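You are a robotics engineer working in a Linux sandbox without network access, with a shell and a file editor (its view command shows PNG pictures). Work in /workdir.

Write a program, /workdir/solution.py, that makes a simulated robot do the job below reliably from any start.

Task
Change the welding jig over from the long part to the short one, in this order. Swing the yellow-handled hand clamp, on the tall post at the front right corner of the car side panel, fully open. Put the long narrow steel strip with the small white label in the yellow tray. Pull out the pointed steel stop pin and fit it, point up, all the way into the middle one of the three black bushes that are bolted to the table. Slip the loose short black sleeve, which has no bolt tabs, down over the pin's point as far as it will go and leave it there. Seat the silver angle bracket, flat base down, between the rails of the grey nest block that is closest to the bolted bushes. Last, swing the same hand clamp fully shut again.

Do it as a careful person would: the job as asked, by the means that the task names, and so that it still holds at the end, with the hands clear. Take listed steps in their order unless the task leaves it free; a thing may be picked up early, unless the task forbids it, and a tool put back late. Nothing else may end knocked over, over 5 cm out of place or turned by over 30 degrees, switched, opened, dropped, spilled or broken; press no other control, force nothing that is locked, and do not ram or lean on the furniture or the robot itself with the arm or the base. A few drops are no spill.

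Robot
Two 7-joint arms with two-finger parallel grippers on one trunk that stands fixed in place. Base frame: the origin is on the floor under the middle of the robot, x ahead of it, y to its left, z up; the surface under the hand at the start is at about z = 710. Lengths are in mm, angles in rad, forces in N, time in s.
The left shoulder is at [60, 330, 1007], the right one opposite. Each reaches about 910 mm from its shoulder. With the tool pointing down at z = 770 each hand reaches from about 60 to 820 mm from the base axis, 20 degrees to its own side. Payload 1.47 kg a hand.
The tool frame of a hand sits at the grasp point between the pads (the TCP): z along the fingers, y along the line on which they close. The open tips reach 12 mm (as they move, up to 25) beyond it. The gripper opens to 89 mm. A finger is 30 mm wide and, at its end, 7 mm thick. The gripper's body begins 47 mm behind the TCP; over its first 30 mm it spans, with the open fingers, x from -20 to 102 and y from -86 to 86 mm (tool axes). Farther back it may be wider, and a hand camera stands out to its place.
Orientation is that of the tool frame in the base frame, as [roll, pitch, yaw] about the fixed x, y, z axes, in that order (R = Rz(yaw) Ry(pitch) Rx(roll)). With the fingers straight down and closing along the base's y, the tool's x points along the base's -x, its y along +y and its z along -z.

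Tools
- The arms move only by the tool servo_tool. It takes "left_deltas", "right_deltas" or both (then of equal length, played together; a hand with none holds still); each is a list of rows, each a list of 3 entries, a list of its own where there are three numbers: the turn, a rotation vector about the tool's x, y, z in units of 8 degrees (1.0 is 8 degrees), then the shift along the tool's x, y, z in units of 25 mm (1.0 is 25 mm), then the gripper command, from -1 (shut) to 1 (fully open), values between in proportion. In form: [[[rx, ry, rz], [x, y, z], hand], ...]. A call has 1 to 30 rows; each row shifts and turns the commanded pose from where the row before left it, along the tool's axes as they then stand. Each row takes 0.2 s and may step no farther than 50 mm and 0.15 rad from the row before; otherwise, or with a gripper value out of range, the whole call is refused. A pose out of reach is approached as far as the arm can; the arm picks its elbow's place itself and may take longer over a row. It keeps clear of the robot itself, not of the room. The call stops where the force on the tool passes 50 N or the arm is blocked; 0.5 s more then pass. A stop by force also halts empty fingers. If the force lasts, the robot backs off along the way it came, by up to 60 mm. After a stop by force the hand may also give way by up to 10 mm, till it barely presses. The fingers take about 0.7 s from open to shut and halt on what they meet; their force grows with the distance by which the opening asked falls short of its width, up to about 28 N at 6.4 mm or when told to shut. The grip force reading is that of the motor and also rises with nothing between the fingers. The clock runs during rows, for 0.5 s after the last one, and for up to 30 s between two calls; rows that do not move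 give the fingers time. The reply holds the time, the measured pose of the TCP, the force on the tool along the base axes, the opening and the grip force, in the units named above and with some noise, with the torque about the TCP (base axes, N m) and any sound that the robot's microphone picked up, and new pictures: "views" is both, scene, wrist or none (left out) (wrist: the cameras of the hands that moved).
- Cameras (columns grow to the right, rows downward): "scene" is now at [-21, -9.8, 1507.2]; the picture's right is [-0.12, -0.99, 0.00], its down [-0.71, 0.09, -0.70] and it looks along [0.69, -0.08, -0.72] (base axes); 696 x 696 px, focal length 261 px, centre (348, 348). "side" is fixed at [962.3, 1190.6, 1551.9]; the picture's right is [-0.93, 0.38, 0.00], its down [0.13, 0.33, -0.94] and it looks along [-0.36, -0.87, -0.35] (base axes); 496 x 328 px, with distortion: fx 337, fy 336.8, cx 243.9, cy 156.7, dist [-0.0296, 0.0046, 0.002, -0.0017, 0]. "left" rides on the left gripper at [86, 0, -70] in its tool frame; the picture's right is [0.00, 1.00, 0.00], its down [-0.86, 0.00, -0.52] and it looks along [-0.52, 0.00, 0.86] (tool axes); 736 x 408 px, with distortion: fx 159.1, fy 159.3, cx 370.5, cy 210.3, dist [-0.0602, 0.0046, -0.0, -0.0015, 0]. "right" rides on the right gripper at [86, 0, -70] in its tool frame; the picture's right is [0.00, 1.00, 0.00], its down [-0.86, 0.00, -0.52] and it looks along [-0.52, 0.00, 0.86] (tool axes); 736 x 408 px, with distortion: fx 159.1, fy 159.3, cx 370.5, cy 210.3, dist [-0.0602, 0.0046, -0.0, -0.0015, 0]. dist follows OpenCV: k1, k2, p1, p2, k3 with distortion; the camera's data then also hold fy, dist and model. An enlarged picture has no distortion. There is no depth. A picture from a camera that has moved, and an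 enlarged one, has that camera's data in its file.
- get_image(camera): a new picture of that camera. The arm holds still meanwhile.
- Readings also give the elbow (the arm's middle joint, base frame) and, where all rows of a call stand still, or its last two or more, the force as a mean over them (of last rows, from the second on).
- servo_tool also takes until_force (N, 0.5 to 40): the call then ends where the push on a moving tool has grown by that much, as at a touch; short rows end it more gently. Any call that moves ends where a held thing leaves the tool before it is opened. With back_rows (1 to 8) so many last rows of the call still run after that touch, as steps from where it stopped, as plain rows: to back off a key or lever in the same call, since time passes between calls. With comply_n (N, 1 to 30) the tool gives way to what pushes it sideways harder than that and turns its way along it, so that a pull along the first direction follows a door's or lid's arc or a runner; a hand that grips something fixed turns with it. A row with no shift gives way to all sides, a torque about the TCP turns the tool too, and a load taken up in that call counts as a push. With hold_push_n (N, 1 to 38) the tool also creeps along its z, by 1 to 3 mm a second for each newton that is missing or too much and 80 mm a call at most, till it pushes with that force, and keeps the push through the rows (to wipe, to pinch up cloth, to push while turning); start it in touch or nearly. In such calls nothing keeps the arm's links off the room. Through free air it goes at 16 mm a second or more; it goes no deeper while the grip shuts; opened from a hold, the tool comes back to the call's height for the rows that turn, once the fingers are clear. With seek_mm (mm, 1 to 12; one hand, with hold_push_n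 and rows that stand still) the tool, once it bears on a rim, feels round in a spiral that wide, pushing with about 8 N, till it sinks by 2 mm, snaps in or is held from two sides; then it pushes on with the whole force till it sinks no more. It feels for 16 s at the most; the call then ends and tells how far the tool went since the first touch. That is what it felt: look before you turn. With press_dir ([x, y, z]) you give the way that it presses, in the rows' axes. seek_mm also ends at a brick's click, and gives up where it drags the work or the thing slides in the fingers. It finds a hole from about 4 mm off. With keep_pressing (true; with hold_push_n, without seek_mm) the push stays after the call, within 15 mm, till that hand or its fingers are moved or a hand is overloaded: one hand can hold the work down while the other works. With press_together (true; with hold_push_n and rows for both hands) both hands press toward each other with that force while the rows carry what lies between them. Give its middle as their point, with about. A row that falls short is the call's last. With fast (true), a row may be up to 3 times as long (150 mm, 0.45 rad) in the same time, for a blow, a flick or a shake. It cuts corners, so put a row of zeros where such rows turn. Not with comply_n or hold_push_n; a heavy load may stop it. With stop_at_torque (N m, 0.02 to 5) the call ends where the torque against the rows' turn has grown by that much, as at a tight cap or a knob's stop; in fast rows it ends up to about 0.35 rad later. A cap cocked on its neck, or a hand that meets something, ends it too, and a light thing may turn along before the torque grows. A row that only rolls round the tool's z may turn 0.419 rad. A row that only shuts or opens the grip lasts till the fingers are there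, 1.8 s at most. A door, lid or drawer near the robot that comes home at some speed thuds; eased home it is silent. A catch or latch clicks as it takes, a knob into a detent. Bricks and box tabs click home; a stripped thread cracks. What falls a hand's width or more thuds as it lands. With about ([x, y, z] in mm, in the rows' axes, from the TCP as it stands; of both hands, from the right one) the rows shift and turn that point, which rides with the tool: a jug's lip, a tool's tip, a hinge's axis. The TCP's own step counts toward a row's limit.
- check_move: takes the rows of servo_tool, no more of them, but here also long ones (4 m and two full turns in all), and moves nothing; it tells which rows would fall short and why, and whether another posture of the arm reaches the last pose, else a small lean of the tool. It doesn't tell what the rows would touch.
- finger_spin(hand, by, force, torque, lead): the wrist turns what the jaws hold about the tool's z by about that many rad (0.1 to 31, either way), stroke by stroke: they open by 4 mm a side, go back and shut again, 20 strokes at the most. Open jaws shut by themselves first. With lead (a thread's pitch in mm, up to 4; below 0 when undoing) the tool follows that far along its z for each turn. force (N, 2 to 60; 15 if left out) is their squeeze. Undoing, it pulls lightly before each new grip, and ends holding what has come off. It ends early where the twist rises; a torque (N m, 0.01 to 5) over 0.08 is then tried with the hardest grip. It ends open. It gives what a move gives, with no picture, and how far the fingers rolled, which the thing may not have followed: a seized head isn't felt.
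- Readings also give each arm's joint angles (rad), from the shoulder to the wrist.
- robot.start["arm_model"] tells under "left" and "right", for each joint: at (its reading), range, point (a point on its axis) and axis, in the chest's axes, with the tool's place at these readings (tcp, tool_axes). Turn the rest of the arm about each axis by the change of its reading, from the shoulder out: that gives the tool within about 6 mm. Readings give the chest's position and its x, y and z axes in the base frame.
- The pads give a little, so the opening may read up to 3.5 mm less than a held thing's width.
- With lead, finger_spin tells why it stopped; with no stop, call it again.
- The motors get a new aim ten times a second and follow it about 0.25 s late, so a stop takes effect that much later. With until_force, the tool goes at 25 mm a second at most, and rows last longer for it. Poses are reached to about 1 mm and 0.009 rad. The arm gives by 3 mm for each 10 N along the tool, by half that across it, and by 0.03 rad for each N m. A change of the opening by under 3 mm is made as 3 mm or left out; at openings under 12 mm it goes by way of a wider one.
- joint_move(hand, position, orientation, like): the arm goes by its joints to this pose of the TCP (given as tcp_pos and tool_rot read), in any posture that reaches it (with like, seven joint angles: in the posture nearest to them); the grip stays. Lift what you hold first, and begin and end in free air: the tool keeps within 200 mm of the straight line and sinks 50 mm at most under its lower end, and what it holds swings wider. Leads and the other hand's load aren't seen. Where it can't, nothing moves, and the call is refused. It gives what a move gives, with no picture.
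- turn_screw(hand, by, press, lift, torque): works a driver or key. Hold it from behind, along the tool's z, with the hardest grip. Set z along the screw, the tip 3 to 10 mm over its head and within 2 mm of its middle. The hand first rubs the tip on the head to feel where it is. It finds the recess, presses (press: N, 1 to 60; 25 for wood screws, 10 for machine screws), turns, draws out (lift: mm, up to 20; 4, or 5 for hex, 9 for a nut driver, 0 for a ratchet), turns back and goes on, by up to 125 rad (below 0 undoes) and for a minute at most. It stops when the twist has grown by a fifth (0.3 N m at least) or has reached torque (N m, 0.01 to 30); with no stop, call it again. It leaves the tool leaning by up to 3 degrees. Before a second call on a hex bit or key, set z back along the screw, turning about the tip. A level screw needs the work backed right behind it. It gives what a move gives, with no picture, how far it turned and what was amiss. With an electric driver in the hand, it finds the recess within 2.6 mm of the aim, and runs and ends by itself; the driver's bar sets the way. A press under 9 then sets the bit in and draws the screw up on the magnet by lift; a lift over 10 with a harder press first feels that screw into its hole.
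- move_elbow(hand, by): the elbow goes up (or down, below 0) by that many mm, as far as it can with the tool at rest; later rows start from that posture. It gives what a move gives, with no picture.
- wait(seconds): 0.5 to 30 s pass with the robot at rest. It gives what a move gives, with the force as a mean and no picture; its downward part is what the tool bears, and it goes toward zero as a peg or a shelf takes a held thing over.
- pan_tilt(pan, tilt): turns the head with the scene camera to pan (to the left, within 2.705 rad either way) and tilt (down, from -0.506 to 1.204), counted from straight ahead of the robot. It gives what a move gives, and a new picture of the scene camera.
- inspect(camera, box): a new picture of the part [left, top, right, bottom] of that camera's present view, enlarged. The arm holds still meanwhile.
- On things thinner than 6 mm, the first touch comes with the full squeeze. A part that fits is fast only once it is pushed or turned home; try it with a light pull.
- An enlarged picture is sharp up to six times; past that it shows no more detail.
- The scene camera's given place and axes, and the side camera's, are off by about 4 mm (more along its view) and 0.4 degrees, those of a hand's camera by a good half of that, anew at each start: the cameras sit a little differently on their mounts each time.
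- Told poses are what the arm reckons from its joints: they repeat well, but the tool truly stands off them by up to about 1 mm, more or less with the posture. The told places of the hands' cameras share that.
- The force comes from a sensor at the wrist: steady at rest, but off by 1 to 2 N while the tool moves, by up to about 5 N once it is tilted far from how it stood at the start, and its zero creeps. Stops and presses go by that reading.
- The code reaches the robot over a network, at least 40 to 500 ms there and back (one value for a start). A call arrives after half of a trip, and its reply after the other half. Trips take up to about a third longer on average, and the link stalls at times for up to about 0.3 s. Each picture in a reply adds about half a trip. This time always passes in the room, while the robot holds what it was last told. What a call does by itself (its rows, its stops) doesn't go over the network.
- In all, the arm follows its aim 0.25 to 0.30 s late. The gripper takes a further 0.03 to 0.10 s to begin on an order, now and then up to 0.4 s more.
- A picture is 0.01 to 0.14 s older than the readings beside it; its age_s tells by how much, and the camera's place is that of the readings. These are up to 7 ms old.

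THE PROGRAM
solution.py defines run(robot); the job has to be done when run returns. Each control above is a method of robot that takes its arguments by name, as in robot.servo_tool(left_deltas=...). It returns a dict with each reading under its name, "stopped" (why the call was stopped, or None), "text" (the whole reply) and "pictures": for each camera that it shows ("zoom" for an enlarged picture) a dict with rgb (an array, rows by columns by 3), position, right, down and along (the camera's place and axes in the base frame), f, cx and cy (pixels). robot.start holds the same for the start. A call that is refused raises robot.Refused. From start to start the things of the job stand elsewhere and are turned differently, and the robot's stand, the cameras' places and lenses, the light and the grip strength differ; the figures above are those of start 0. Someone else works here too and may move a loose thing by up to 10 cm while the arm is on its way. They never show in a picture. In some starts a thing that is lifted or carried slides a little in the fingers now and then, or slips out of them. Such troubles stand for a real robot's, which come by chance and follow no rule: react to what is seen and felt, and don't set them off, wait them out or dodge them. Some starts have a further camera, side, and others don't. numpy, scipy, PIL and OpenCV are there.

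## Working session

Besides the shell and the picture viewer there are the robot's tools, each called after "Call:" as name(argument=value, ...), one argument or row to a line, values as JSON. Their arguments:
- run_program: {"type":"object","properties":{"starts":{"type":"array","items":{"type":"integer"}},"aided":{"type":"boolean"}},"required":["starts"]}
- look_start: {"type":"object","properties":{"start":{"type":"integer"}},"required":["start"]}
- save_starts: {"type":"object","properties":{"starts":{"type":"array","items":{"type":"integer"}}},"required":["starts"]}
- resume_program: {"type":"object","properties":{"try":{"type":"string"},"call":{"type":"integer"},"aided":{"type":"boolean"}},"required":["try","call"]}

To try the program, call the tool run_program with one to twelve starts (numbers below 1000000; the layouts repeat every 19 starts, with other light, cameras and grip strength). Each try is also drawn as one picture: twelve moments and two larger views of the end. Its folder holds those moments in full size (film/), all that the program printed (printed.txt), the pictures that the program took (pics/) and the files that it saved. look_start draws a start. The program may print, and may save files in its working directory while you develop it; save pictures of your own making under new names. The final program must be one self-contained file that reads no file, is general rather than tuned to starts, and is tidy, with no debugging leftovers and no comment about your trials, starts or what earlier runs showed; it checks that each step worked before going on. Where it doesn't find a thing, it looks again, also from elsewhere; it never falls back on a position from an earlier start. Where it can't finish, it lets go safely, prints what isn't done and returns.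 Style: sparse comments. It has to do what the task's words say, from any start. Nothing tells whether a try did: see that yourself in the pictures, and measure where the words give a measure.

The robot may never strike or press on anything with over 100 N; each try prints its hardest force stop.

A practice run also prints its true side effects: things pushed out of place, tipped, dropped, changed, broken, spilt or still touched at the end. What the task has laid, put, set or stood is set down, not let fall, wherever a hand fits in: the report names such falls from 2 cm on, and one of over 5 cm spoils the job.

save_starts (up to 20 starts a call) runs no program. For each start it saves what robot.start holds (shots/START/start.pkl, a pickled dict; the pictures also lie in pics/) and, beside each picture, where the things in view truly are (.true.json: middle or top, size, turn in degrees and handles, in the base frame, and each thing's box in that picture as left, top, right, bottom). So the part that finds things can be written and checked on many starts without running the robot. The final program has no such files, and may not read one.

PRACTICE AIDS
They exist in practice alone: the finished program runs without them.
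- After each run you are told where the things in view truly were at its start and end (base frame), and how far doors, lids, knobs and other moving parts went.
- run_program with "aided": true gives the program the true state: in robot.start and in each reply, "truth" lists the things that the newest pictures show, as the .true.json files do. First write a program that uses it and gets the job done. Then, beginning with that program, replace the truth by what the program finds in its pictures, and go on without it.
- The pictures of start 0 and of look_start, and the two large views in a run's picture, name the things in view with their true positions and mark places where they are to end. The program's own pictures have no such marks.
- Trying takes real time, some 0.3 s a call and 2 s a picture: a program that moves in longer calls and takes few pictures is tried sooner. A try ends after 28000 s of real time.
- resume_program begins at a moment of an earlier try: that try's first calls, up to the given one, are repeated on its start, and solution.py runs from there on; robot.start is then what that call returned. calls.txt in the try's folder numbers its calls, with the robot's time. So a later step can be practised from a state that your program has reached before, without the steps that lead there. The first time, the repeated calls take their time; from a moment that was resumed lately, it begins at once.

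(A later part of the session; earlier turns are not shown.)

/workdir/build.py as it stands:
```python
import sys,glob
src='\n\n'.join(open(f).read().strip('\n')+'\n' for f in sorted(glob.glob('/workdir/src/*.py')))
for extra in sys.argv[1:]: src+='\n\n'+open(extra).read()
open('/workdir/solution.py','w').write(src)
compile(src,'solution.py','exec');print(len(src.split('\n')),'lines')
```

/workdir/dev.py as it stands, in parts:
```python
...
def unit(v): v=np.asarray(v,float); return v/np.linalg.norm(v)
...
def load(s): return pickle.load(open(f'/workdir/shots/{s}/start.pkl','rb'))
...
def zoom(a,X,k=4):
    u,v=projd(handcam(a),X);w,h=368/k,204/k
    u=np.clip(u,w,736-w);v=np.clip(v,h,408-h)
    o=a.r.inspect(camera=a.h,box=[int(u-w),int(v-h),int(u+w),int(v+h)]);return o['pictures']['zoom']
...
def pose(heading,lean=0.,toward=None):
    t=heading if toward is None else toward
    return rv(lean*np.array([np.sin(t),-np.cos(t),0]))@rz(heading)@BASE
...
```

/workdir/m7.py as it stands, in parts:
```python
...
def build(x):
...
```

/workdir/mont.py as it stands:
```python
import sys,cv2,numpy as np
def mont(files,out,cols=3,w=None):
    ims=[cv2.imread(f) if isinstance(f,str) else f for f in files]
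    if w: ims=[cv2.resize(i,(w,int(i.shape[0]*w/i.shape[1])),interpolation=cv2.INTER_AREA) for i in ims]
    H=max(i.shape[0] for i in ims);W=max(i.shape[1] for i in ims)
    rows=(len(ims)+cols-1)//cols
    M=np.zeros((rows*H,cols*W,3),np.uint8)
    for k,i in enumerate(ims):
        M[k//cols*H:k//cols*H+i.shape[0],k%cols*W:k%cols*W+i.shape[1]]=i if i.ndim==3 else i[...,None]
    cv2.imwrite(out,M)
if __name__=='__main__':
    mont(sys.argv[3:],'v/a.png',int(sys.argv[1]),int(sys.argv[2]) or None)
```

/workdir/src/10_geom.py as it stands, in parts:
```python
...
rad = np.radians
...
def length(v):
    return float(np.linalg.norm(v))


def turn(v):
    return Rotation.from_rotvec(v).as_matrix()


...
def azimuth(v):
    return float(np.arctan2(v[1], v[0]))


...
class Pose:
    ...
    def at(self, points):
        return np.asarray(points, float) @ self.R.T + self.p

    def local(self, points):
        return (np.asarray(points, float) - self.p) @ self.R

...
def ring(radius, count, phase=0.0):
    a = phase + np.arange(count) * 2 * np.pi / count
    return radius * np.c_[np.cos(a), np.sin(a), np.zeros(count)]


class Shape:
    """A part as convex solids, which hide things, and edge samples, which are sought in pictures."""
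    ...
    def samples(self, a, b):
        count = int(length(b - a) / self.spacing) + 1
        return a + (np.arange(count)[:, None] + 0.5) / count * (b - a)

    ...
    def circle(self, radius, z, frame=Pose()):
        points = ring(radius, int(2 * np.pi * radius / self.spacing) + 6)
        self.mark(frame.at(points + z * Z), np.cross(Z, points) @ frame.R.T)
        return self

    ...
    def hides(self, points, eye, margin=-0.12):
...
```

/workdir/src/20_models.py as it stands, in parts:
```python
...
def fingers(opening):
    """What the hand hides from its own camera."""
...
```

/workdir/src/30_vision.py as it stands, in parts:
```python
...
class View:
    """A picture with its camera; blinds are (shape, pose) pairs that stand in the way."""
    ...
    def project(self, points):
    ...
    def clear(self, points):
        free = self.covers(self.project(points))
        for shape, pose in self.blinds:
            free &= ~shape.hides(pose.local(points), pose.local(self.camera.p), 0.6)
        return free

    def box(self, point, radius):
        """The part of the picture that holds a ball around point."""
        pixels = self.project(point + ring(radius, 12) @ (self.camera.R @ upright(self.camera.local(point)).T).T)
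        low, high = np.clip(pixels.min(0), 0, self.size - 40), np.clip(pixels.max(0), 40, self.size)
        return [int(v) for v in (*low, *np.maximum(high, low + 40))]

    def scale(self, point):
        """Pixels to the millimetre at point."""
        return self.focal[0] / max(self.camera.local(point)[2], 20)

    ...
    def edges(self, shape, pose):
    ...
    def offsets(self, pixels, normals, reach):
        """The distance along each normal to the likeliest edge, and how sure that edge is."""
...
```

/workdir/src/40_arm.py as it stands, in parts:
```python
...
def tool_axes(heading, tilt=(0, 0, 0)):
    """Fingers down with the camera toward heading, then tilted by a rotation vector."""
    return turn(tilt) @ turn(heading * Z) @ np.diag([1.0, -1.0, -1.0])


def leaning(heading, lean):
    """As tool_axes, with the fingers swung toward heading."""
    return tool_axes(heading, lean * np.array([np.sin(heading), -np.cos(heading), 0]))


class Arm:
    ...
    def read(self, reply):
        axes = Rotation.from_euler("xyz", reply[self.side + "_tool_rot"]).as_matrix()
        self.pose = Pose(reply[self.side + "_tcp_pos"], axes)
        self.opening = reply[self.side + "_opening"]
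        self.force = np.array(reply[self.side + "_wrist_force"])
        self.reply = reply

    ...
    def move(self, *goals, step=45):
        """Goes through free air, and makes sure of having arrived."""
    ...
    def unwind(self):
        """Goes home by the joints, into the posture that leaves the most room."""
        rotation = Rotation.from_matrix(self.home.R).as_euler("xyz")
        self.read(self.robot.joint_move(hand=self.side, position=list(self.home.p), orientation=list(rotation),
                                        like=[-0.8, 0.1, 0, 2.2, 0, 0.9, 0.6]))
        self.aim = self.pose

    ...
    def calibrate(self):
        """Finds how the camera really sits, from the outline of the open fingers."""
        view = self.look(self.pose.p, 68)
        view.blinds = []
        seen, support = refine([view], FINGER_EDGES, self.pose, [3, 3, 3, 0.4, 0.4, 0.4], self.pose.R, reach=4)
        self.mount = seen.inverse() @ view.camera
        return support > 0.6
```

Call:
run_program(
  starts=[0,12],
  aided=true,
)

```text
start 0: the program ran to its end; ended at 16 s after 13 calls; force stops 0; side effects: none; picture: runs/007_start0/film.png
truly, at the start (base frame, mm): front right hand clamp middle [773.0, -68.0, 1195.0], turned to -0.0 degrees (shut 0.0, open 75.0); test coupon middle [555.0, 323.0, 760.0], turned -90.0 degrees; pin tray middle [324.0, -143.0, 727.0], turned -69.0 degrees; locating pin middle [530.0, -280.0, 750.0], turned -90.0 degrees; middle pin bush top [530.0, 100.0, 710.0], turned -90.0 degrees; spare bush middle [408.0, 35.0, 725.0], turned -128.0 degrees; gusset bracket middle [407.0, 262.0, 728.0], turned 117.0 degrees; right bracket nest top [550.0, 340.0, 740.0], turned -90.0 degrees
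truly, at the end (base frame, mm): front right hand clamp middle [773.0, -68.0, 1195.0], turned to -0.0 degrees (shut 0.0, open 75.0); test coupon middle [555.0, 323.0, 760.0], turned -90.0 degrees; pin tray middle [324.0, -143.0, 727.0], turned -69.0 degrees; locating pin middle [530.0, -280.0, 750.0], turned -90.0 degrees; middle pin bush top [530.0, 100.0, 710.0], turned -90.0 degrees; spare bush middle [408.0, 35.0, 725.0], turned -128.0 degrees; gusset bracket middle [407.0, 262.0, 728.0], turned 117.0 degrees; right bracket nest top [550.0, 340.0, 740.0], turned -90.0 degrees
truly, parts that move: front right hand clamp turns from 0 (shut) to 75 (open) degrees: -0 at the start, -0 to -0 on the way, -0 at the end
ow 3: the arm is stretched; short by 97.0 mm and 0.0 rad; no clear posture reaches the last pose from here)', 'truth': [{'name': 'front right hand clamp', 'centre': [773.0, -68.0, 1195.0], 'handles': [[747.0, -71.0, 1310.0]], 'moves': 'turns', 'axis': [0.09, -1.0, 0.0], 'pivot': [701.0, -75.0, 1175.0], 'now': -0.0, 'shut_open': [0.0, 75.0]}, {'name': 'test coupon', 'centre': [555.0, 323.0, 760.0], 'size': [100.0, 32.0, 24.0], 'yaw': -90.0, 'tilt': 10, 'foot_top_z': [740.0, 780.0]}, {'name': 'pin tray', 'centre': [324.0, -143.0, 727.0], 'size': [152.0, 200.0, 35.0], 'yaw': -69.0, 'tilt': 0, 'foot_top_z': [710.0, 745.0]}, {'name': 'locating pin', 'centre': [530.0, -280.0, 750.0], 'size': [26.0, 26.0, 80.0], 'yaw': -90.0, 'tilt': 0, 'foot_top_z': [710.0, 790.0]}, {'name': 'middle pin bush', 'top': [530.0, 100.0, 710.0], 'size': [17.0, 17.0], 'yaw': -90.0}, {'name': 'spare bush', 'centre': [408.0, 35.0, 725.0], 'size': [40.0, 40.0, 30.0], 'yaw': -128.0, 'tilt': 0, 'foot_top_z': [710.0, 740.0]}, {'name': 'gusset bracket', 'centre': [407.0, 262.0, 728.0], 'size':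 [80.0, 50.0, 36.0], 'yaw': 117.0, 'tilt': 0, 'foot_top_z': [710.0, 746.0]}, {'name': 'right bracket nest', 'top': [550.0, 340.0, 740.0], 'size': [82.0, 52.0], 'yaw': -90.0}], 'pictures': {}}
{'stopped': None, 'text': 'every row is in reach', 'every row is in reach': '', 'truth': [{'name': 'front right hand clamp', 'centre': [773.0, -68.0, 1195.0], 'handles': [[747.0, -71.0, 1310.0]], 'moves': 'turns', 'axis': [0.09, -1.0, 0.0], 'pivot': [701.0, -75.0, 1175.0], 'now': -0.0, 'shut_open': [0.0, 75.0]}, {'name': 'test coupon', 'centre': [555.0, 323.0, 760.0], 'size': [100.0, 32.0, 24.0], 'yaw': -90.0, 'tilt': 10, 'foot_top_z': [740.0, 780.0]}, {'name': 'pin tray', 'centre': [324.0, -143.0, 727.0], 'size': [152.0, 200.0, 35.0], 'yaw': -69.0, 'tilt': 0, 'foot_top_z': [710.0, 745.0]}, {'name': 'locating pin', 'centre': [530.0, -280.0, 750.0], 'size': [26.0, 26.0, 80.0], 'yaw': -90.0, 'tilt': 0, 'foot_top_z': [710.0, 790.0]}, {'name': 'middle pin bush', 'top': [530.0, 100.0, 710.0], 'size': [17.0, 17.0], 'yaw': -90.0}, {'name': 'spare bush', 'centre': [408.0, 35.0, 725.0], 'size': [40.0, 40.0, 30.0], 'yaw': -128.0, 'tilt': 0, 'foot_top_z': [710.0, 740.0]}, {'name': 'gusset bracket', 'centre': [407.0, 262.0, 728.0], 'size': [80.0, 50.0, 36.0], 'yaw': 117.0, 'tilt': 0, 'foot_top_z': [710.0, 746.0]}, {'name': 'right bracket nest', 'top': [550.0, 340.0, 740.0], 'size': [82.0, 52.0], 'yaw': -90.0}], 'pictures': {}}

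start 12: the program ran to its end; ended at 15 s after 13 calls; force stops 0; side effects: none; picture: runs/007_start12/film.png
truly, at the start (base frame, mm): front right hand clamp middle [873.0, -68.0, 1195.0], turned to -0.0 degrees (shut 0.0, open 75.0); test coupon middle [655.0, 323.0, 760.0], turned -90.0 degrees; pin tray middle [428.0, -231.0, 727.0], turned 62.0 degrees; locating pin middle [630.0, -280.0, 750.0], turned -90.0 degrees; middle pin bush top [630.0, 100.0, 710.0], turned -90.0 degrees; spare bush middle [485.0, 66.0, 725.0], turned 105.0 degrees; gusset bracket middle [499.0, 222.0, 728.0], turned -76.0 degrees; right bracket nest top [650.0, 340.0, 740.0], turned -90.0 degrees
truly, at the end (base frame, mm): front right hand clamp middle [873.0, -68.0, 1195.0], turned to -0.0 degrees (shut 0.0, open 75.0); test coupon middle [655.0, 323.0, 760.0], turned -90.0 degrees; pin tray middle [428.0, -231.0, 727.0], turned 62.0 degrees; locating pin middle [630.0, -280.0, 750.0], turned -90.0 degrees; middle pin bush top [630.0, 100.0, 710.0], turned -90.0 degrees; spare bush middle [485.0, 66.0, 725.0], turned 105.0 degrees; gusset bracket middle [499.0, 222.0, 728.0], turned -76.0 degrees; right bracket nest top [650.0, 340.0, 740.0], turned -90.0 degrees
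truly, parts that move: front right hand clamp turns from 0 (shut) to 75 (open) degrees: -0 at the start, -0 to -0 on the way, -0 at the end
3 (row 3: the arm is stretched; short by 96.0 mm and 0.0 rad; no clear posture reaches the last pose from here)', 'truth': [{'name': 'front right hand clamp', 'centre': [873.0, -68.0, 1195.0], 'handles': [[847.0, -71.0, 1310.0]], 'moves': 'turns', 'axis': [0.09, -1.0, 0.0], 'pivot': [801.0, -75.0, 1175.0], 'now': -0.0, 'shut_open': [0.0, 75.0]}, {'name': 'test coupon', 'centre': [655.0, 323.0, 760.0], 'size': [100.0, 32.0, 24.0], 'yaw': -90.0, 'tilt': 10, 'foot_top_z': [740.0, 780.0]}, {'name': 'pin tray', 'centre': [428.0, -231.0, 727.0], 'size': [152.0, 200.0, 35.0], 'yaw': 62.0, 'tilt': 0, 'foot_top_z': [710.0, 745.0]}, {'name': 'locating pin', 'centre': [630.0, -280.0, 750.0], 'size': [26.0, 26.0, 80.0], 'yaw': -90.0, 'tilt': 0, 'foot_top_z': [710.0, 790.0]}, {'name': 'middle pin bush', 'top': [630.0, 100.0, 710.0], 'size': [17.0, 17.0], 'yaw': -90.0}, {'name': 'spare bush', 'centre': [485.0, 66.0, 725.0], 'size': [40.0, 40.0, 30.0], 'yaw': 105.0, 'tilt': 0, 'foot_top_z': [710.0, 740.0]}, {'name': 'gusset bracket', 'centre': [499.0, 222.0, 728.0], 'size': [80.0, 50.0, 36.0], 'yaw': -76.0, 'tilt': 0, 'foot_top_z': [710.0, 746.0]}, {'name': 'right bracket nest', 'top': [650.0, 340.0, 740.0], 'size': [82.0, 52.0], 'yaw': -90.0}], 'pictures': {}}
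{'stopped': None, 'text': 'every row is in reach', 'every row is in reach': '', 'truth': [{'name': 'front right hand clamp', 'centre': [873.0, -68.0, 1195.0], 'handles': [[847.0, -71.0, 1310.0]], 'moves': 'turns', 'axis': [0.09, -1.0, 0.0], 'pivot': [801.0, -75.0, 1175.0], 'now': -0.0, 'shut_open': [0.0, 75.0]}, {'name': 'test coupon', 'centre': [655.0, 323.0, 760.0], 'size': [100.0, 32.0, 24.0], 'yaw': -90.0, 'tilt': 10, 'foot_top_z': [740.0, 780.0]}, {'name': 'pin tray', 'centre': [428.0, -231.0, 727.0], 'size': [152.0, 200.0, 35.0], 'yaw': 62.0, 'tilt': 0, 'foot_top_z': [710.0, 745.0]}, {'name': 'locating pin', 'centre': [630.0, -280.0, 750.0], 'size': [26.0, 26.0, 80.0], 'yaw': -90.0, 'tilt': 0, 'foot_top_z': [710.0, 790.0]}, {'name': 'middle pin bush', 'top': [630.0, 100.0, 710.0], 'size': [17.0, 17.0], 'yaw': -90.0}, {'name': 'spare bush', 'centre': [485.0, 66.0, 725.0], 'size': [40.0, 40.0, 30.0], 'yaw': 105.0, 'tilt': 0, 'foot_top_z': [710.0, 740.0]}, {'name': 'gusset bracket', 'centre': [499.0, 222.0, 728.0], 'size': [80.0, 50.0, 36.0], 'yaw': -76.0, 'tilt': 0, 'foot_top_z': [710.0, 746.0]}, {'name': 'right bracket nest', 'top': [650.0, 340.0, 740.0], 'size': [82.0, 52.0], 'yaw': -90.0}], 'pictures': {}}
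```

```bash
cd /workdir; cut -c1-420 runs/007_start0/printed.txt; head -8 runs/007_start12/printed.txt | cut -c1-200; python3 - <<'E'
import pickle
from mont import mont
ims=[]
for s in(0,12):
    d=pickle.load(open(f'runs/007_start{s}/survey.pkl','rb'))
    ims+=[d['head']['rgb'][...,::-1]]+[t['rgb'][...,::-1] for t in d['tiles']]
mont(ims,'v/a.png',5,380)
E
```

```text
left [ 349.8  620.5 1006.9] [-0.838, -0.223, 0.044, 2.161, 0.014, 1.203, 0.597] 3.2
True [-1.39 -1.94  0.98] [ 0.27 -0.22 -0.04] [ 86.5   -1.18 -69.29]
right [ 350.1 -619.7 1006.3] [-0.77, -0.22, -0.014, 2.159, -0.003, 1.204, 0.614] 9.8
True [ 0.16 -0.8  -3.7 ] [ 0.29 -0.03  0.19] [ 88.09   0.87 -73.15]
[353, 329, 532, 503] (696, 696, 3) 1015.6
[230, 330, 400, 504] (696, 696, 3) 1044.8
[88, 329, 285, 503] (696, 696, 3) 922.8
[276, 85, 467, 304] (696, 696, 3) 830.1
{'stopped': None, 'text': 'right hand would fall short: row 3 (row 3: the arm is stretched; short by 97.0 mm and 0.0 rad; no clear posture reaches the last pose from here)', 'right hand would fall short': 'row 3 (row 3: the arm is stretched; short by 97.0 mm and 0.0 rad; no clear posture reaches the last pose from here)', 'truth': [{'name': 'front right hand clamp', 'centre': [773.0, -68.0, 1195.0], 'handles': [[747.
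{'stopped': None, 'text': 'every row is in reach', 'every row is in reach': '', 'truth': [{'name': 'front right hand clamp', 'centre': [773.0, -68.0, 1195.0], 'handles': [[747.0, -71.0, 1310.0]], 'moves': 'turns', 'axis': [0.09, -1.0, 0.0], 'pivot': [701.0, -75.0, 1175.0], 'now': -0.0, 'shut_open': [0.0, 75.0]}, {'name': 'test coupon', 'centre': [555.0, 323.0, 760.0], 'size': [100.0, 32.0, 24.0], 'yaw': -90.0, 'tilt'
left [ 350.1  620.  1006.9] [-0.771, -0.22, -0.012, 2.159, 0.0, 1.204, 0.613] 4.2
True [ 0.42 -0.49 -3.65] [0.3  0.2  0.04] [ 88.11   0.88 -73.77]
right [ 350.5 -620.2 1006.3] [-0.745, -0.218, -0.037, 2.155, -0.009, 1.208, 0.62] 10.2
True [0.88 0.56 0.13] [-0.03  0.32 -0.17] [ 84.89   1.84 -70.51]
[354, 329, 542, 513] (696, 696, 3) 1018.1
[224, 329, 403, 513] (696, 696, 3) 1040.3
[74, 329, 282, 512] (696, 696, 3) 920.2
[272, 72, 473, 303] (696, 696, 3) 828.6
```

View /workdir/v/a.png

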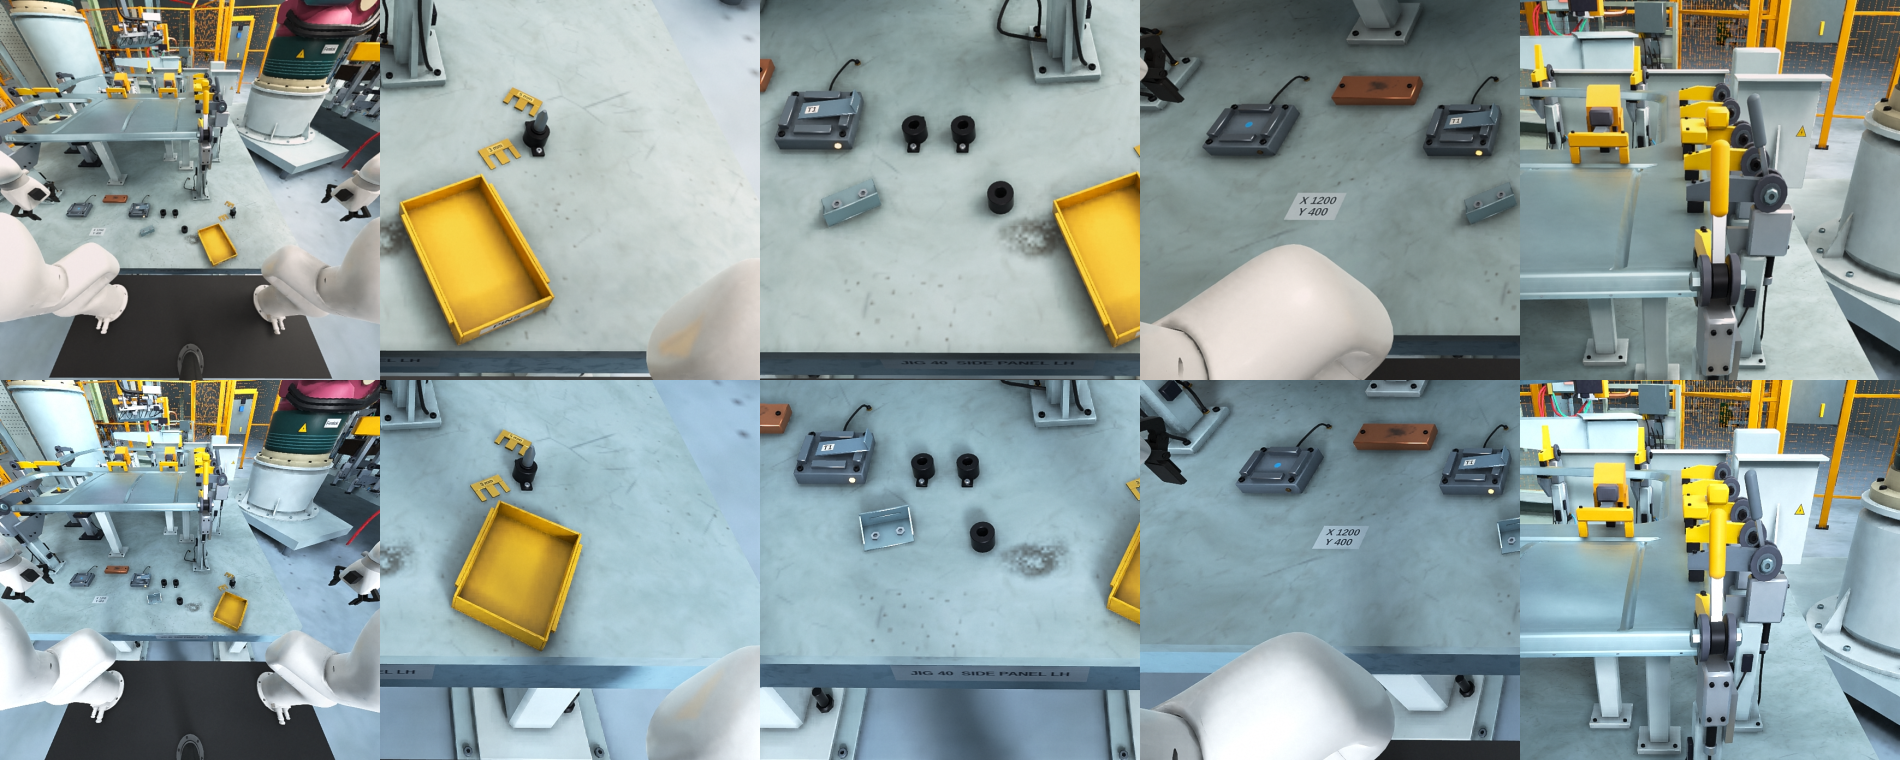

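```bash
cd /workdir; sed -i 's/view = self.look(self.pose.p, 68)/view = self.look(self.pose.p, 40)/' src/40_arm.py; cat > x_survey.py <<'E'
import pickle
def run(robot):
    L,R=arms=[Arm(robot,s) for s in('left','right')];out={'shots':[]}
    T={t['name']:t for t in robot.start['truth']}
    for a in arms:
        a.unwind();a.read(robot.wait(seconds=.5));m=a.mount
        ok=a.calibrate()
        if not ok: print('calib failed',a.side)
    r=robot.pan_tilt(pan=0,tilt=.8);head=View(r['pictures']['scene']);out['head']=r['pictures']['scene'];T.update({t['name']:t for t in r['truth']});out['truth']=dict(T)
    out['tiles']=[robot.inspect(camera='scene',box=head.box(np.array(c,float),rr))['pictures']['zoom'] for c,rr in [((480,-300,710),280),((480,100,710),280),((480,500,710),280),((740,-60,1250),260)]]
    def shot(a,name,c,rel,d,radius,lean=0):
        c=np.array(c,float);b=azimuth(c-a.shoulder);Q=tool_axes(b+rad(rel),rad(lean)*np.array([np.sin(b),-np.cos(b),0]))
        try: a.move(Pose(c-Q[:,2]*d,Q))
        except Trouble as e: print(name,rel,e,a.reply[a.side+'_joint angles']);return
        cam=a.pose@a.mount;r=robot.inspect(camera=a.side,box=View(a.lens,cam).box(c,radius))
        out['shots'].append(dict(name=name,side=a.side,pic=r['pictures']['zoom'],cam=(cam.p,cam.R),tool=(a.pose.p,a.pose.R),open=a.opening,q=a.reply[a.side+'_joint angles'],truth={t['name']:t for t in a.reply['truth']}))
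    c=T['gusset bracket']['centre']
    shot(L,'bracket',c,60,200,170)
    for rel in(120,35,-50,-135): shot(L,'bracket',c,rel,80,55)
    c=T['spare bush']['centre'];shot(L,'sleeve',c,-60,100,150,5);shot(L,'sleeve',c,0,90,40,5)
    shot(L,'bush',np.add(T['middle pin bush']['top'],[0,0,20]),30,90,50,10)
    c=T['right bracket nest']['top']
    for rel in(0,90): shot(L,'nest',c,rel,100,80)
    L.move(L.home)
    shot(R,'pin',T['locating pin']['centre'],-20,90,60,10);shot(R,'tray',T['pin tray']['centre'],0,110,150)
    R.move(R.home)
    c=np.add(T['front right hand clamp']['pivot'],[25,2,85])
    for h,l,d in [(35,75,170),(8,85,150)]:
        Q=leaning(rad(h),rad(l));R.move(Pose(c-Q[:,2]*d,Q));cam=R.pose@R.mount;r=robot.inspect(camera='right',box=View(R.lens,cam).box(c,150))
        out['shots'].append(dict(name='clamp',side='right',pic=r['pictures']['zoom'],cam=(cam.p,cam.R),tool=(R.pose.p,R.pose.R),open=R.opening,q=R.reply['right_joint angles'],truth={t['name']:t for t in R.reply['truth']}))
    pickle.dump(out,open('survey.pkl','wb'))
E
python3 build.py x_survey.py
```

```text
489 lines
```

Call:
run_program(
  starts=[1,3,4,5,6,7,8,9,10,12,17,18],
  aided=true,
)

```text
start 1: the program ran to its end; ended at 67 s after 46 calls; force stops 0; side effects: none; picture: runs/008_start1/film.png
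truly, at the start (base frame, mm): front right hand clamp middle [773.0, -68.0, 1195.0], turned to -0.0 degrees (shut 0.0, open 75.0); test coupon middle [555.0, 323.0, 760.0], turned -90.0 degrees; pin tray middle [301.0, -146.0, 727.0], turned 101.0 degrees; locating pin middle [530.0, -280.0, 750.0], turned -90.0 degrees; middle pin bush top [530.0, 100.0, 710.0], turned -90.0 degrees; spare bush middle [396.0, 65.0, 725.0], turned 121.0 degrees; gusset bracket middle [427.0, 169.0, 728.0], turned 79.0 degrees; right bracket nest top [550.0, 340.0, 740.0], turned -90.0 degrees
truly, at the end (base frame, mm): front right hand clamp middle [773.0, -68.0, 1195.0], turned to -0.0 degrees (shut 0.0, open 75.0); test coupon middle [555.0, 323.0, 760.0], turned -90.0 degrees; pin tray middle [301.0, -146.0, 727.0], turned 101.0 degrees; locating pin middle [530.0, -280.0, 750.0], turned -90.0 degrees; middle pin bush top [530.0, 100.0, 710.0], turned -90.0 degrees; spare bush middle [396.0, 65.0, 725.0], turned 121.0 degrees; gusset bracket middle [427.0, 169.0, 728.0], turned 79.0 degrees; right bracket nest top [550.0, 340.0, 740.0], turned -90.0 degrees
truly, parts that move: front right hand clamp turns from 0 (shut) to 75 (open) degrees: -0 at the start, -0 to -0 on the way, -0 at the end

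start 3: the program ran to its end; ended at 63 s after 41 calls; force stops 0; side effects: none; picture: runs/008_start3/film.png
truly, at the start (base frame, mm): front right hand clamp middle [773.0, -68.0, 1195.0], turned to -0.0 degrees (shut 0.0, open 75.0); test coupon middle [555.0, 323.0, 760.0], turned -90.0 degrees; pin tray middle [437.0, -78.0, 727.0], turned 83.0 degrees; locating pin middle [530.0, -280.0, 750.0], turned -90.0 degrees; middle pin bush top [530.0, 100.0, 710.0], turned -90.0 degrees; spare bush middle [358.0, 130.0, 725.0], turned -141.0 degrees; gusset bracket middle [363.0, 229.0, 728.0], turned -18.0 degrees; right bracket nest top [550.0, 340.0, 740.0], turned -90.0 degrees
truly, at the end (base frame, mm): front right hand clamp middle [773.0, -68.0, 1195.0], turned to -0.0 degrees (shut 0.0, open 75.0); test coupon middle [555.0, 323.0, 760.0], turned -90.0 degrees; pin tray middle [437.0, -78.0, 727.0], turned 83.0 degrees; locating pin middle [530.0, -280.0, 750.0], turned -90.0 degrees; middle pin bush top [530.0, 100.0, 710.0], turned -90.0 degrees; spare bush middle [358.0, 130.0, 725.0], turned -141.0 degrees; gusset bracket middle [363.0, 229.0, 728.0], turned -18.0 degrees; right bracket nest top [550.0, 340.0, 740.0], turned -90.0 degrees
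truly, parts that move: front right hand clamp turns from 0 (shut) to 75 (open) degrees: -0 at the start, -0 to -0 on the way, -0 at the end

start 4: the program ran to its end; ended at 71 s after 47 calls; force stops 0; side effects: none; picture: runs/008_start4/film.png
truly, at the start (base frame, mm): front right hand clamp middle [823.0, -118.0, 1195.0], turned to -0.0 degrees (shut 0.0, open 75.0); test coupon middle [605.0, 273.0, 760.0], turned -90.0 degrees; pin tray middle [350.0, -125.0, 727.0], turned -158.0 degrees; locating pin middle [580.0, -330.0, 750.0], turned -90.0 degrees; middle pin bush top [580.0, 50.0, 710.0], turned -90.0 degrees; spare bush middle [450.0, 46.0, 725.0], turned 37.0 degrees; gusset bracket middle [422.0, 133.0, 728.0], turned -150.0 degrees; right bracket nest top [600.0, 290.0, 740.0], turned -90.0 degrees
truly, at the end (base frame, mm): front right hand clamp middle [823.0, -118.0, 1195.0], turned to -0.0 degrees (shut 0.0, open 75.0); test coupon middle [605.0, 273.0, 760.0], turned -90.0 degrees; pin tray middle [350.0, -125.0, 727.0], turned -158.0 degrees; locating pin middle [580.0, -330.0, 750.0], turned -90.0 degrees; middle pin bush top [580.0, 50.0, 710.0], turned -90.0 degrees; spare bush middle [450.0, 46.0, 725.0], turned 37.0 degrees; gusset bracket middle [422.0, 133.0, 728.0], turned -150.0 degrees; right bracket nest top [600.0, 290.0, 740.0], turned -90.0 degrees
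truly, parts that move: front right hand clamp turns from 0 (shut) to 75 (open) degrees: -0 at the start, -0 to -0 on the way, -0 at the end

start 5: the program ran to its end; ended at 70 s after 46 calls; force stops 0; side effects: none; picture: runs/008_start5/film.png
truly, at the start (base frame, mm): front right hand clamp middle [773.0, -68.0, 1195.0], turned to -0.0 degrees (shut 0.0, open 75.0); test coupon middle [555.0, 323.0, 760.0], turned -90.0 degrees; pin tray middle [312.0, -152.0, 727.0], turned 27.0 degrees; locating pin middle [530.0, -280.0, 750.0], turned -90.0 degrees; middle pin bush top [530.0, 100.0, 710.0], turned -90.0 degrees; spare bush middle [351.0, 33.0, 725.0], turned 29.0 degrees; gusset bracket middle [342.0, 223.0, 728.0], turned -72.0 degrees; right bracket nest top [550.0, 340.0, 740.0], turned -90.0 degrees
truly, at the end (base frame, mm): front right hand clamp middle [773.0, -68.0, 1195.0], turned to -0.0 degrees (shut 0.0, open 75.0); test coupon middle [555.0, 323.0, 760.0], turned -90.0 degrees; pin tray middle [312.0, -152.0, 727.0], turned 27.0 degrees; locating pin middle [530.0, -280.0, 750.0], turned -90.0 degrees; middle pin bush top [530.0, 100.0, 710.0], turned -90.0 degrees; spare bush middle [351.0, 33.0, 725.0], turned 29.0 degrees; gusset bracket middle [342.0, 223.0, 728.0], turned -72.0 degrees; right bracket nest top [550.0, 340.0, 740.0], turned -90.0 degrees
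truly, parts that move: front right hand clamp turns from 0 (shut) to 75 (open) degrees: -0 at the start, -0 to -0 on the way, -0 at the end

start 6: the program ran to its end; ended at 78 s after 43 calls; force stops 0; side effects: none; picture: runs/008_start6/film.png
truly, at the start (base frame, mm): front right hand clamp middle [823.0, -118.0, 1195.0], turned to -0.0 degrees (shut 0.0, open 75.0); test coupon middle [605.0, 273.0, 760.0], turned -90.0 degrees; pin tray middle [310.0, 8.0, 727.0], turned -179.0 degrees; locating pin middle [580.0, -330.0, 750.0], turned -90.0 degrees; middle pin bush top [580.0, 50.0, 710.0], turned -90.0 degrees; spare bush middle [446.0, 58.0, 725.0], turned 41.0 degrees; gusset bracket middle [471.0, 236.0, 728.0], turned 128.0 degrees; right bracket nest top [600.0, 290.0, 740.0], turned -90.0 degrees
truly, at the end (base frame, mm): front right hand clamp middle [823.0, -118.0, 1195.0], turned to -0.0 degrees (shut 0.0, open 75.0); test coupon middle [605.0, 273.0, 760.0], turned -90.0 degrees; pin tray middle [310.0, 8.0, 727.0], turned -179.0 degrees; locating pin middle [580.0, -330.0, 750.0], turned -90.0 degrees; middle pin bush top [580.0, 50.0, 710.0], turned -90.0 degrees; spare bush middle [446.0, 58.0, 725.0], turned 41.0 degrees; gusset bracket middle [471.0, 236.0, 728.0], turned 128.0 degrees; right bracket nest top [600.0, 290.0, 740.0], turned -90.0 degrees
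truly, parts that move: front right hand clamp turns from 0 (shut) to 75 (open) degrees: -0 at the start, -0 to -0 on the way, -0 at the end
calib failed right

start 7: the program ran to its end; ended at 72 s after 45 calls; force stops 0; side effects: none; picture: runs/008_start7/film.png
truly, at the start (base frame, mm): front right hand clamp middle [823.0, -118.0, 1195.0], turned to -0.0 degrees (shut 0.0, open 75.0); test coupon middle [605.0, 273.0, 760.0], turned -90.0 degrees; pin tray middle [316.0, -104.0, 727.0], turned -8.0 degrees; locating pin middle [580.0, -330.0, 750.0], turned -90.0 degrees; middle pin bush top [580.0, 50.0, 710.0], turned -90.0 degrees; spare bush middle [378.0, 109.0, 725.0], turned -70.0 degrees; gusset bracket middle [394.0, 211.0, 728.0], turned -142.0 degrees; right bracket nest top [600.0, 290.0, 740.0], turned -90.0 degrees
truly, at the end (base frame, mm): front right hand clamp middle [823.0, -118.0, 1195.0], turned to -0.0 degrees (shut 0.0, open 75.0); test coupon middle [605.0, 273.0, 760.0], turned -90.0 degrees; pin tray middle [316.0, -104.0, 727.0], turned -8.0 degrees; locating pin middle [580.0, -330.0, 750.0], turned -90.0 degrees; middle pin bush top [580.0, 50.0, 710.0], turned -90.0 degrees; spare bush middle [378.0, 109.0, 725.0], turned -70.0 degrees; gusset bracket middle [394.0, 211.0, 728.0], turned -142.0 degrees; right bracket nest top [600.0, 290.0, 740.0], turned -90.0 degrees
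truly, parts that move: front right hand clamp turns from 0 (shut) to 75 (open) degrees: -0 at the start, -0 to -0 on the way, -0 at the end

start 8: the program ran to its end; ended at 73 s after 43 calls; force stops 0; side effects: none; picture: runs/008_start8/film.png
truly, at the start (base frame, mm): front right hand clamp middle [773.0, -118.0, 1195.0], turned to -0.0 degrees (shut 0.0, open 75.0); test coupon middle [555.0, 273.0, 760.0], turned -90.0 degrees; pin tray middle [297.0, -322.0, 727.0], turned -7.0 degrees; locating pin middle [530.0, -330.0, 750.0], turned -90.0 degrees; middle pin bush top [530.0, 50.0, 710.0], turned -90.0 degrees; spare bush middle [408.0, -2.0, 725.0], turned 35.0 degrees; gusset bracket middle [404.0, 229.0, 728.0], turned 150.0 degrees; right bracket nest top [550.0, 290.0, 740.0], turned -90.0 degrees
truly, at the end (base frame, mm): front right hand clamp middle [773.0, -118.0, 1195.0], turned to -0.0 degrees (shut 0.0, open 75.0); test coupon middle [555.0, 273.0, 760.0], turned -90.0 degrees; pin tray middle [297.0, -322.0, 727.0], turned -7.0 degrees; locating pin middle [530.0, -330.0, 750.0], turned -90.0 degrees; middle pin bush top [530.0, 50.0, 710.0], turned -90.0 degrees; spare bush middle [408.0, -2.0, 725.0], turned 35.0 degrees; gusset bracket middle [404.0, 229.0, 728.0], turned 150.0 degrees; right bracket nest top [550.0, 290.0, 740.0], turned -90.0 degrees
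truly, parts that move: front right hand clamp turns from 0 (shut) to 75 (open) degrees: -0 at the start, -0 to -0 on the way, -0 at the end

start 9: the program ran to its end; ended at 70 s after 44 calls; force stops 0; side effects: none; picture: runs/008_start9/film.png
truly, at the start (base frame, mm): front right hand clamp middle [773.0, -68.0, 1195.0], turned to -0.0 degrees (shut 0.0, open 75.0); test coupon middle [555.0, 323.0, 760.0], turned -90.0 degrees; pin tray middle [379.0, -89.0, 727.0], turned -3.0 degrees; locating pin middle [530.0, -280.0, 750.0], turned -90.0 degrees; middle pin bush top [530.0, 100.0, 710.0], turned -90.0 degrees; spare bush middle [368.0, 83.0, 725.0], turned -89.0 degrees; gusset bracket middle [351.0, 327.0, 728.0], turned -180.0 degrees; right bracket nest top [550.0, 340.0, 740.0], turned -90.0 degrees
truly, at the end (base frame, mm): front right hand clamp middle [773.0, -68.0, 1195.0], turned to -0.0 degrees (shut 0.0, open 75.0); test coupon middle [555.0, 323.0, 760.0], turned -90.0 degrees; pin tray middle [379.0, -89.0, 727.0], turned -3.0 degrees; locating pin middle [530.0, -280.0, 750.0], turned -90.0 degrees; middle pin bush top [530.0, 100.0, 710.0], turned -90.0 degrees; spare bush middle [368.0, 83.0, 725.0], turned -89.0 degrees; gusset bracket middle [351.0, 327.0, 728.0], turned -180.0 degrees; right bracket nest top [550.0, 340.0, 740.0], turned -90.0 degrees
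truly, parts that move: front right hand clamp turns from 0 (shut) to 75 (open) degrees: -0 at the start, -0 to -0 on the way, -0 at the end

start 10: the program ran to its end; ended at 70 s after 44 calls; force stops 0; side effects: none; picture: runs/008_start10/film.png
truly, at the start (base frame, mm): front right hand clamp middle [773.0, -68.0, 1195.0], turned to -0.0 degrees (shut 0.0, open 75.0); test coupon middle [555.0, 323.0, 760.0], turned -90.0 degrees; pin tray middle [342.0, -248.0, 727.0], turned -92.0 degrees; locating pin middle [530.0, -280.0, 750.0], turned -90.0 degrees; middle pin bush top [530.0, 100.0, 710.0], turned -90.0 degrees; spare bush middle [373.0, 50.0, 725.0], turned -74.0 degrees; gusset bracket middle [386.0, 235.0, 728.0], turned 61.0 degrees; right bracket nest top [550.0, 340.0, 740.0], turned -90.0 degrees
truly, at the end (base frame, mm): front right hand clamp middle [773.0, -68.0, 1195.0], turned to -0.0 degrees (shut 0.0, open 75.0); test coupon middle [555.0, 323.0, 760.0], turned -90.0 degrees; pin tray middle [342.0, -248.0, 727.0], turned -92.0 degrees; locating pin middle [530.0, -280.0, 750.0], turned -90.0 degrees; middle pin bush top [530.0, 100.0, 710.0], turned -90.0 degrees; spare bush middle [373.0, 50.0, 725.0], turned -74.0 degrees; gusset bracket middle [386.0, 235.0, 728.0], turned 61.0 degrees; right bracket nest top [550.0, 340.0, 740.0], turned -90.0 degrees
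truly, parts that move: front right hand clamp turns from 0 (shut) to 75 (open) degrees: -0 at the start, -0 to -0 on the way, -0 at the end

start 12: the program ran to its end; ended at 70 s after 42 calls; force stops 0; side effects: none; picture: runs/008_start12/film.png
truly, at the start (base frame, mm): front right hand clamp middle [873.0, -68.0, 1195.0], turned to -0.0 degrees (shut 0.0, open 75.0); test coupon middle [655.0, 323.0, 760.0], turned -90.0 degrees; pin tray middle [428.0, -231.0, 727.0], turned 62.0 degrees; locating pin middle [630.0, -280.0, 750.0], turned -90.0 degrees; middle pin bush top [630.0, 100.0, 710.0], turned -90.0 degrees; spare bush middle [485.0, 66.0, 725.0], turned 105.0 degrees; gusset bracket middle [499.0, 222.0, 728.0], turned -76.0 degrees; right bracket nest top [650.0, 340.0, 740.0], turned -90.0 degrees
truly, at the end (base frame, mm): front right hand clamp middle [873.0, -68.0, 1195.0], turned to -0.0 degrees (shut 0.0, open 75.0); test coupon middle [655.0, 323.0, 760.0], turned -90.0 degrees; pin tray middle [428.0, -231.0, 727.0], turned 62.0 degrees; locating pin middle [630.0, -280.0, 750.0], turned -90.0 degrees; middle pin bush top [630.0, 100.0, 710.0], turned -90.0 degrees; spare bush middle [485.0, 66.0, 725.0], turned 105.0 degrees; gusset bracket middle [499.0, 222.0, 728.0], turned -76.0 degrees; right bracket nest top [650.0, 340.0, 740.0], turned -90.0 degrees
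truly, parts that move: front right hand clamp turns from 0 (shut) to 75 (open) degrees: -0 at the start, -0 to -0 on the way, -0 at the end

start 17: the program ran to its end; ended at 69 s after 42 calls; force stops 0; side effects: none; picture: runs/008_start17/film.png
truly, at the start (base frame, mm): front right hand clamp middle [773.0, -118.0, 1195.0], turned to -0.0 degrees (shut 0.0, open 75.0); test coupon middle [555.0, 273.0, 760.0], turned -90.0 degrees; pin tray middle [360.0, -308.0, 727.0], turned 171.0 degrees; locating pin middle [530.0, -330.0, 750.0], turned -90.0 degrees; middle pin bush top [530.0, 50.0, 710.0], turned -90.0 degrees; spare bush middle [416.0, -91.0, 725.0], turned -173.0 degrees; gusset bracket middle [391.0, 179.0, 728.0], turned -151.0 degrees; right bracket nest top [550.0, 290.0, 740.0], turned -90.0 degrees
truly, at the end (base frame, mm): front right hand clamp middle [773.0, -118.0, 1195.0], turned to -0.0 degrees (shut 0.0, open 75.0); test coupon middle [555.0, 273.0, 760.0], turned -90.0 degrees; pin tray middle [360.0, -308.0, 727.0], turned 171.0 degrees; locating pin middle [530.0, -330.0, 750.0], turned -90.0 degrees; middle pin bush top [530.0, 50.0, 710.0], turned -90.0 degrees; spare bush middle [416.0, -91.0, 725.0], turned -173.0 degrees; gusset bracket middle [391.0, 179.0, 728.0], turned -151.0 degrees; right bracket nest top [550.0, 290.0, 740.0], turned -90.0 degrees
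truly, parts that move: front right hand clamp turns from 0 (shut) to 75 (open) degrees: -0 at the start, -0 to -0 on the way, -0 at the end

start 18: the program ran to its end; ended at 60 s after 43 calls; force stops 0; side effects: none; picture: runs/008_start18/film.png
truly, at the start (base frame, mm): front right hand clamp middle [773.0, -18.0, 1195.0], turned to -0.0 degrees (shut 0.0, open 75.0); test coupon middle [555.0, 373.0, 760.0], turned -90.0 degrees; pin tray middle [294.0, -202.0, 727.0], turned -85.0 degrees; locating pin middle [530.0, -230.0, 750.0], turned -90.0 degrees; middle pin bush top [530.0, 150.0, 710.0], turned -90.0 degrees; spare bush middle [363.0, 173.0, 725.0], turned -82.0 degrees; gusset bracket middle [380.0, 429.0, 728.0], turned 67.0 degrees; right bracket nest top [550.0, 390.0, 740.0], turned -90.0 degrees
truly, at the end (base frame, mm): front right hand clamp middle [773.0, -18.0, 1195.0], turned to -0.0 degrees (shut 0.0, open 75.0); test coupon middle [555.0, 373.0, 760.0], turned -90.0 degrees; pin tray middle [294.0, -202.0, 727.0], turned -85.0 degrees; locating pin middle [530.0, -230.0, 750.0], turned -90.0 degrees; middle pin bush top [530.0, 150.0, 710.0], turned -90.0 degrees; spare bush middle [363.0, 173.0, 725.0], turned -82.0 degrees; gusset bracket middle [380.0, 429.0, 728.0], turned 67.0 degrees; right bracket nest top [550.0, 390.0, 740.0], turned -90.0 degrees
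truly, parts that move: front right hand clamp turns from 0 (shut) to 75 (open) degrees: -0 at the start, -0 to -0 on the way, -0 at the end
```

```bash
cd /workdir; cat > devv.py <<'E'
import sys,json,glob,pickle,time,copy
for _f in sorted(glob.glob('/workdir/src/*.py')): exec(compile(open(_f).read(),_f,'exec'))
from dev import loadpic,truth
from mont import mont
np.set_printoptions(precision=2,suppress=True,linewidth=170)
def draw(view,items,k=1,crop=None,size=None,gamma=1):
    im=cv2.resize(view.rgb[...,::-1],None,fx=k,fy=k,interpolation=cv2.INTER_CUBIC).copy();allp=[]
    if gamma!=1: im=(255*(im/255.)**gamma).astype(np.uint8)
    for sh,pose in items:
        pts,px,n=view.edges(sh,pose)
        if not len(px): continue
        off,sure=view.offsets(px,n,max(1.6,.6*view.scale(pose.p)));allp.append(px)
        for (u,v),s in zip((px+.5)*k-.5,sure): cv2.circle(im,(int(round(u*16)),int(round(v*16))),16,(0,255,0) if s>.3 else (0,0,255),-1,cv2.LINE_AA,4)
    if crop and allp:
        a=np.vstack(allp)*k;lo=np.maximum(a.min(0)-crop,0).astype(int);hi=(a.max(0)+crop).astype(int);im=im[lo[1]:hi[1],lo[0]:hi[0]]
    if size: f=size/max(im.shape[:2]);im=cv2.resize(im,None,fx=f,fy=f,interpolation=cv2.INTER_AREA)
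    return im
def bundle(build,x0,sig,bands=(3,2,1.5,1,.7,.6,.5,.5),show=lambda n:True):
    names=list(x0);x=np.array([x0[n] for n in names],float);x00=x.copy();sg=np.array([sig.get(n,3.) for n in names])
    for band in bands:
        base=build(dict(zip(names,x)));obs=[]
        for v,sh,po in base:
            P,T=sh.edges_all(po.local(v.camera.p));ok=~sh.hides(P,po.local(v.camera.p))&v.clear(po.at(P))
            px=v.project(po.at(P));al=unit(v.project(po.at(P+.1*T))-px);n=al[:,::-1]*[1,-1];w=max(band*v.scale(po.p),1.6)
            off,sure=v.offsets(np.clip(px,-50,2000),n,w);obs.append((px,n,off,np.sqrt(sure*ok/(1+(2.5*off/w)**2))/(.7*w),ok,sure))
        J=[]
        for i in range(len(x)):
            xx=x.copy();xx[i]+=1e-3;col=[]
            for (v,sh,po),(px,n,off,w,ok,_) in zip(build(dict(zip(names,xx))),obs):
                P,T=sh.edges_all(po.local(v.camera.p))
                col.append(np.sum((v.project(po.at(P))-px)*n,1)*1e3*w if len(P)==len(px) else 0*w)
            J.append(np.concatenate(col))
        J=np.vstack([np.array(J).T,np.diag(1/sg)]);r=np.r_[np.concatenate([o[2]*o[3] for o in obs]),(x00-x)/sg]
        x+=np.linalg.lstsq(J,r,rcond=None)[0]
    sd=np.sqrt(np.diag(np.linalg.inv(J.T@J)))
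    print(' '.join(f'{n}={v:.2f}({s:.2f})' for n,v,s in zip(names,x,sd) if show(n)));print('support',[round(float(o[5][o[4]].mean()),2) for o in obs])
    return dict(zip(names,x))
def edges_all(self,eye):
    points, tangents = [self.points], [self.tangents]
    for frame, r0, z0, r1, z1 in self.cones:
        e = frame.local(eye)
        reach = (r0 + (r1 - r0) * (e[2] - z0) / (z1 - z0)) / (length(e[:2]) + 1e-9)
        for sign in (-1, 1) if abs(reach) < 1 else ():
            out = ring(1, 1, azimuth(e) + sign * np.arccos(reach))[0]
            a, b = frame.at([r0 * out + z0 * Z, r1 * out + z1 * Z])
            points.append(self.samples(a, b));tangents.append(np.tile(unit(b - a), (len(points[-1]), 1)))
    return np.vstack(points), np.vstack(tangents)
Shape.edges_all=edges_all
def withmount(v,x,s=''):
    w=copy.copy(v);w.camera=v.camera@Pose([x[s+'mx'],x[s+'my'],x[s+'mz']],turn(rad([x[s+'rx'],x[s+'ry'],x[s+'rz']])));return w
M0=dict(mx=0,my=0,mz=0,rx=0,ry=0,rz=0);MS=dict(mx=3,my=3,mz=4,rx=.3,ry=.3,rz=.3)
STARTS=[1,3,4,5,6,7,8,9,10,12,17,18]
def survey(s): return pickle.load(open(f'/workdir/runs/008_start{s}/survey.pkl','rb'))
def shotview(d): return View(d['pic'],Pose(*d['cam']),[(fingers(d['open']),Pose(*d['tool']))])
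def tpose(T,name,dz=None):
    t=T[name];c=np.array(t.get('centre',t.get('top')),float)
    if 'foot_top_z' in t: c[2]=t['foot_top_z'][0]
    return Pose(c,turn(rad(t['yaw'])*Z))
E
cat > t1.py <<'E'
from devv import *
ims=[cv2.imread(sorted(glob.glob('runs/008_start6/pics/*zoom.png'))[1])]
for s in (1,3,4):
    d=survey(s);ims+=[x['pic']['rgb'][:,110:-110,::-1] for x in d['shots'] if x['name']=='bracket'][1:]
ims[0]=cv2.resize(ims[0],(516,286));ims.pop()
mont(ims,'v/a.png',4,460)
for x in d['shots']: print(x['name'],x['q'])
E
python3 t1.py
```

```text
bracket [-0.213, -0.185, 0.686, 2.313, 0.138, 0.976, 0.935]
bracket [-0.23, 0.124, 0.724, 2.449, -0.15, 0.604, 2.21]
bracket [-0.433, 0.152, 0.92, 2.449, -0.215, 0.607, 0.771]
bracket [-0.73, 0.271, 1.208, 2.436, -0.431, 0.646, -0.559]
bracket [-0.906, 0.565, 1.4, 2.396, -0.806, 0.815, -1.772]
sleeve [-0.457, 0.398, 1.096, 2.269, -0.578, 0.67, -0.63]
sleeve [-0.246, 0.325, 0.869, 2.286, -0.436, 0.592, 0.311]
bush [-0.077, 0.52, 0.606, 1.957, -0.487, 0.616, 0.848]
nest [-0.496, 0.473, 0.634, 1.901, -0.351, 0.887, 0.236]
nest [-0.255, 0.412, 0.36, 1.908, -0.183, 0.855, 1.702]
pin [-0.29, 0.209, 0.288, 2.25, -0.112, 0.518, 0.433]
tray [0.003, -0.192, 0.627, 2.627, 0.182, 0.677, -0.133]
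clamp [-0.086, -0.202, 0.157, 1.862, 1.246, 0.56, -1.316]
clamp [0.501, -0.075, 0.093, 2.023, 1.054, -0.525, -0.937]
```

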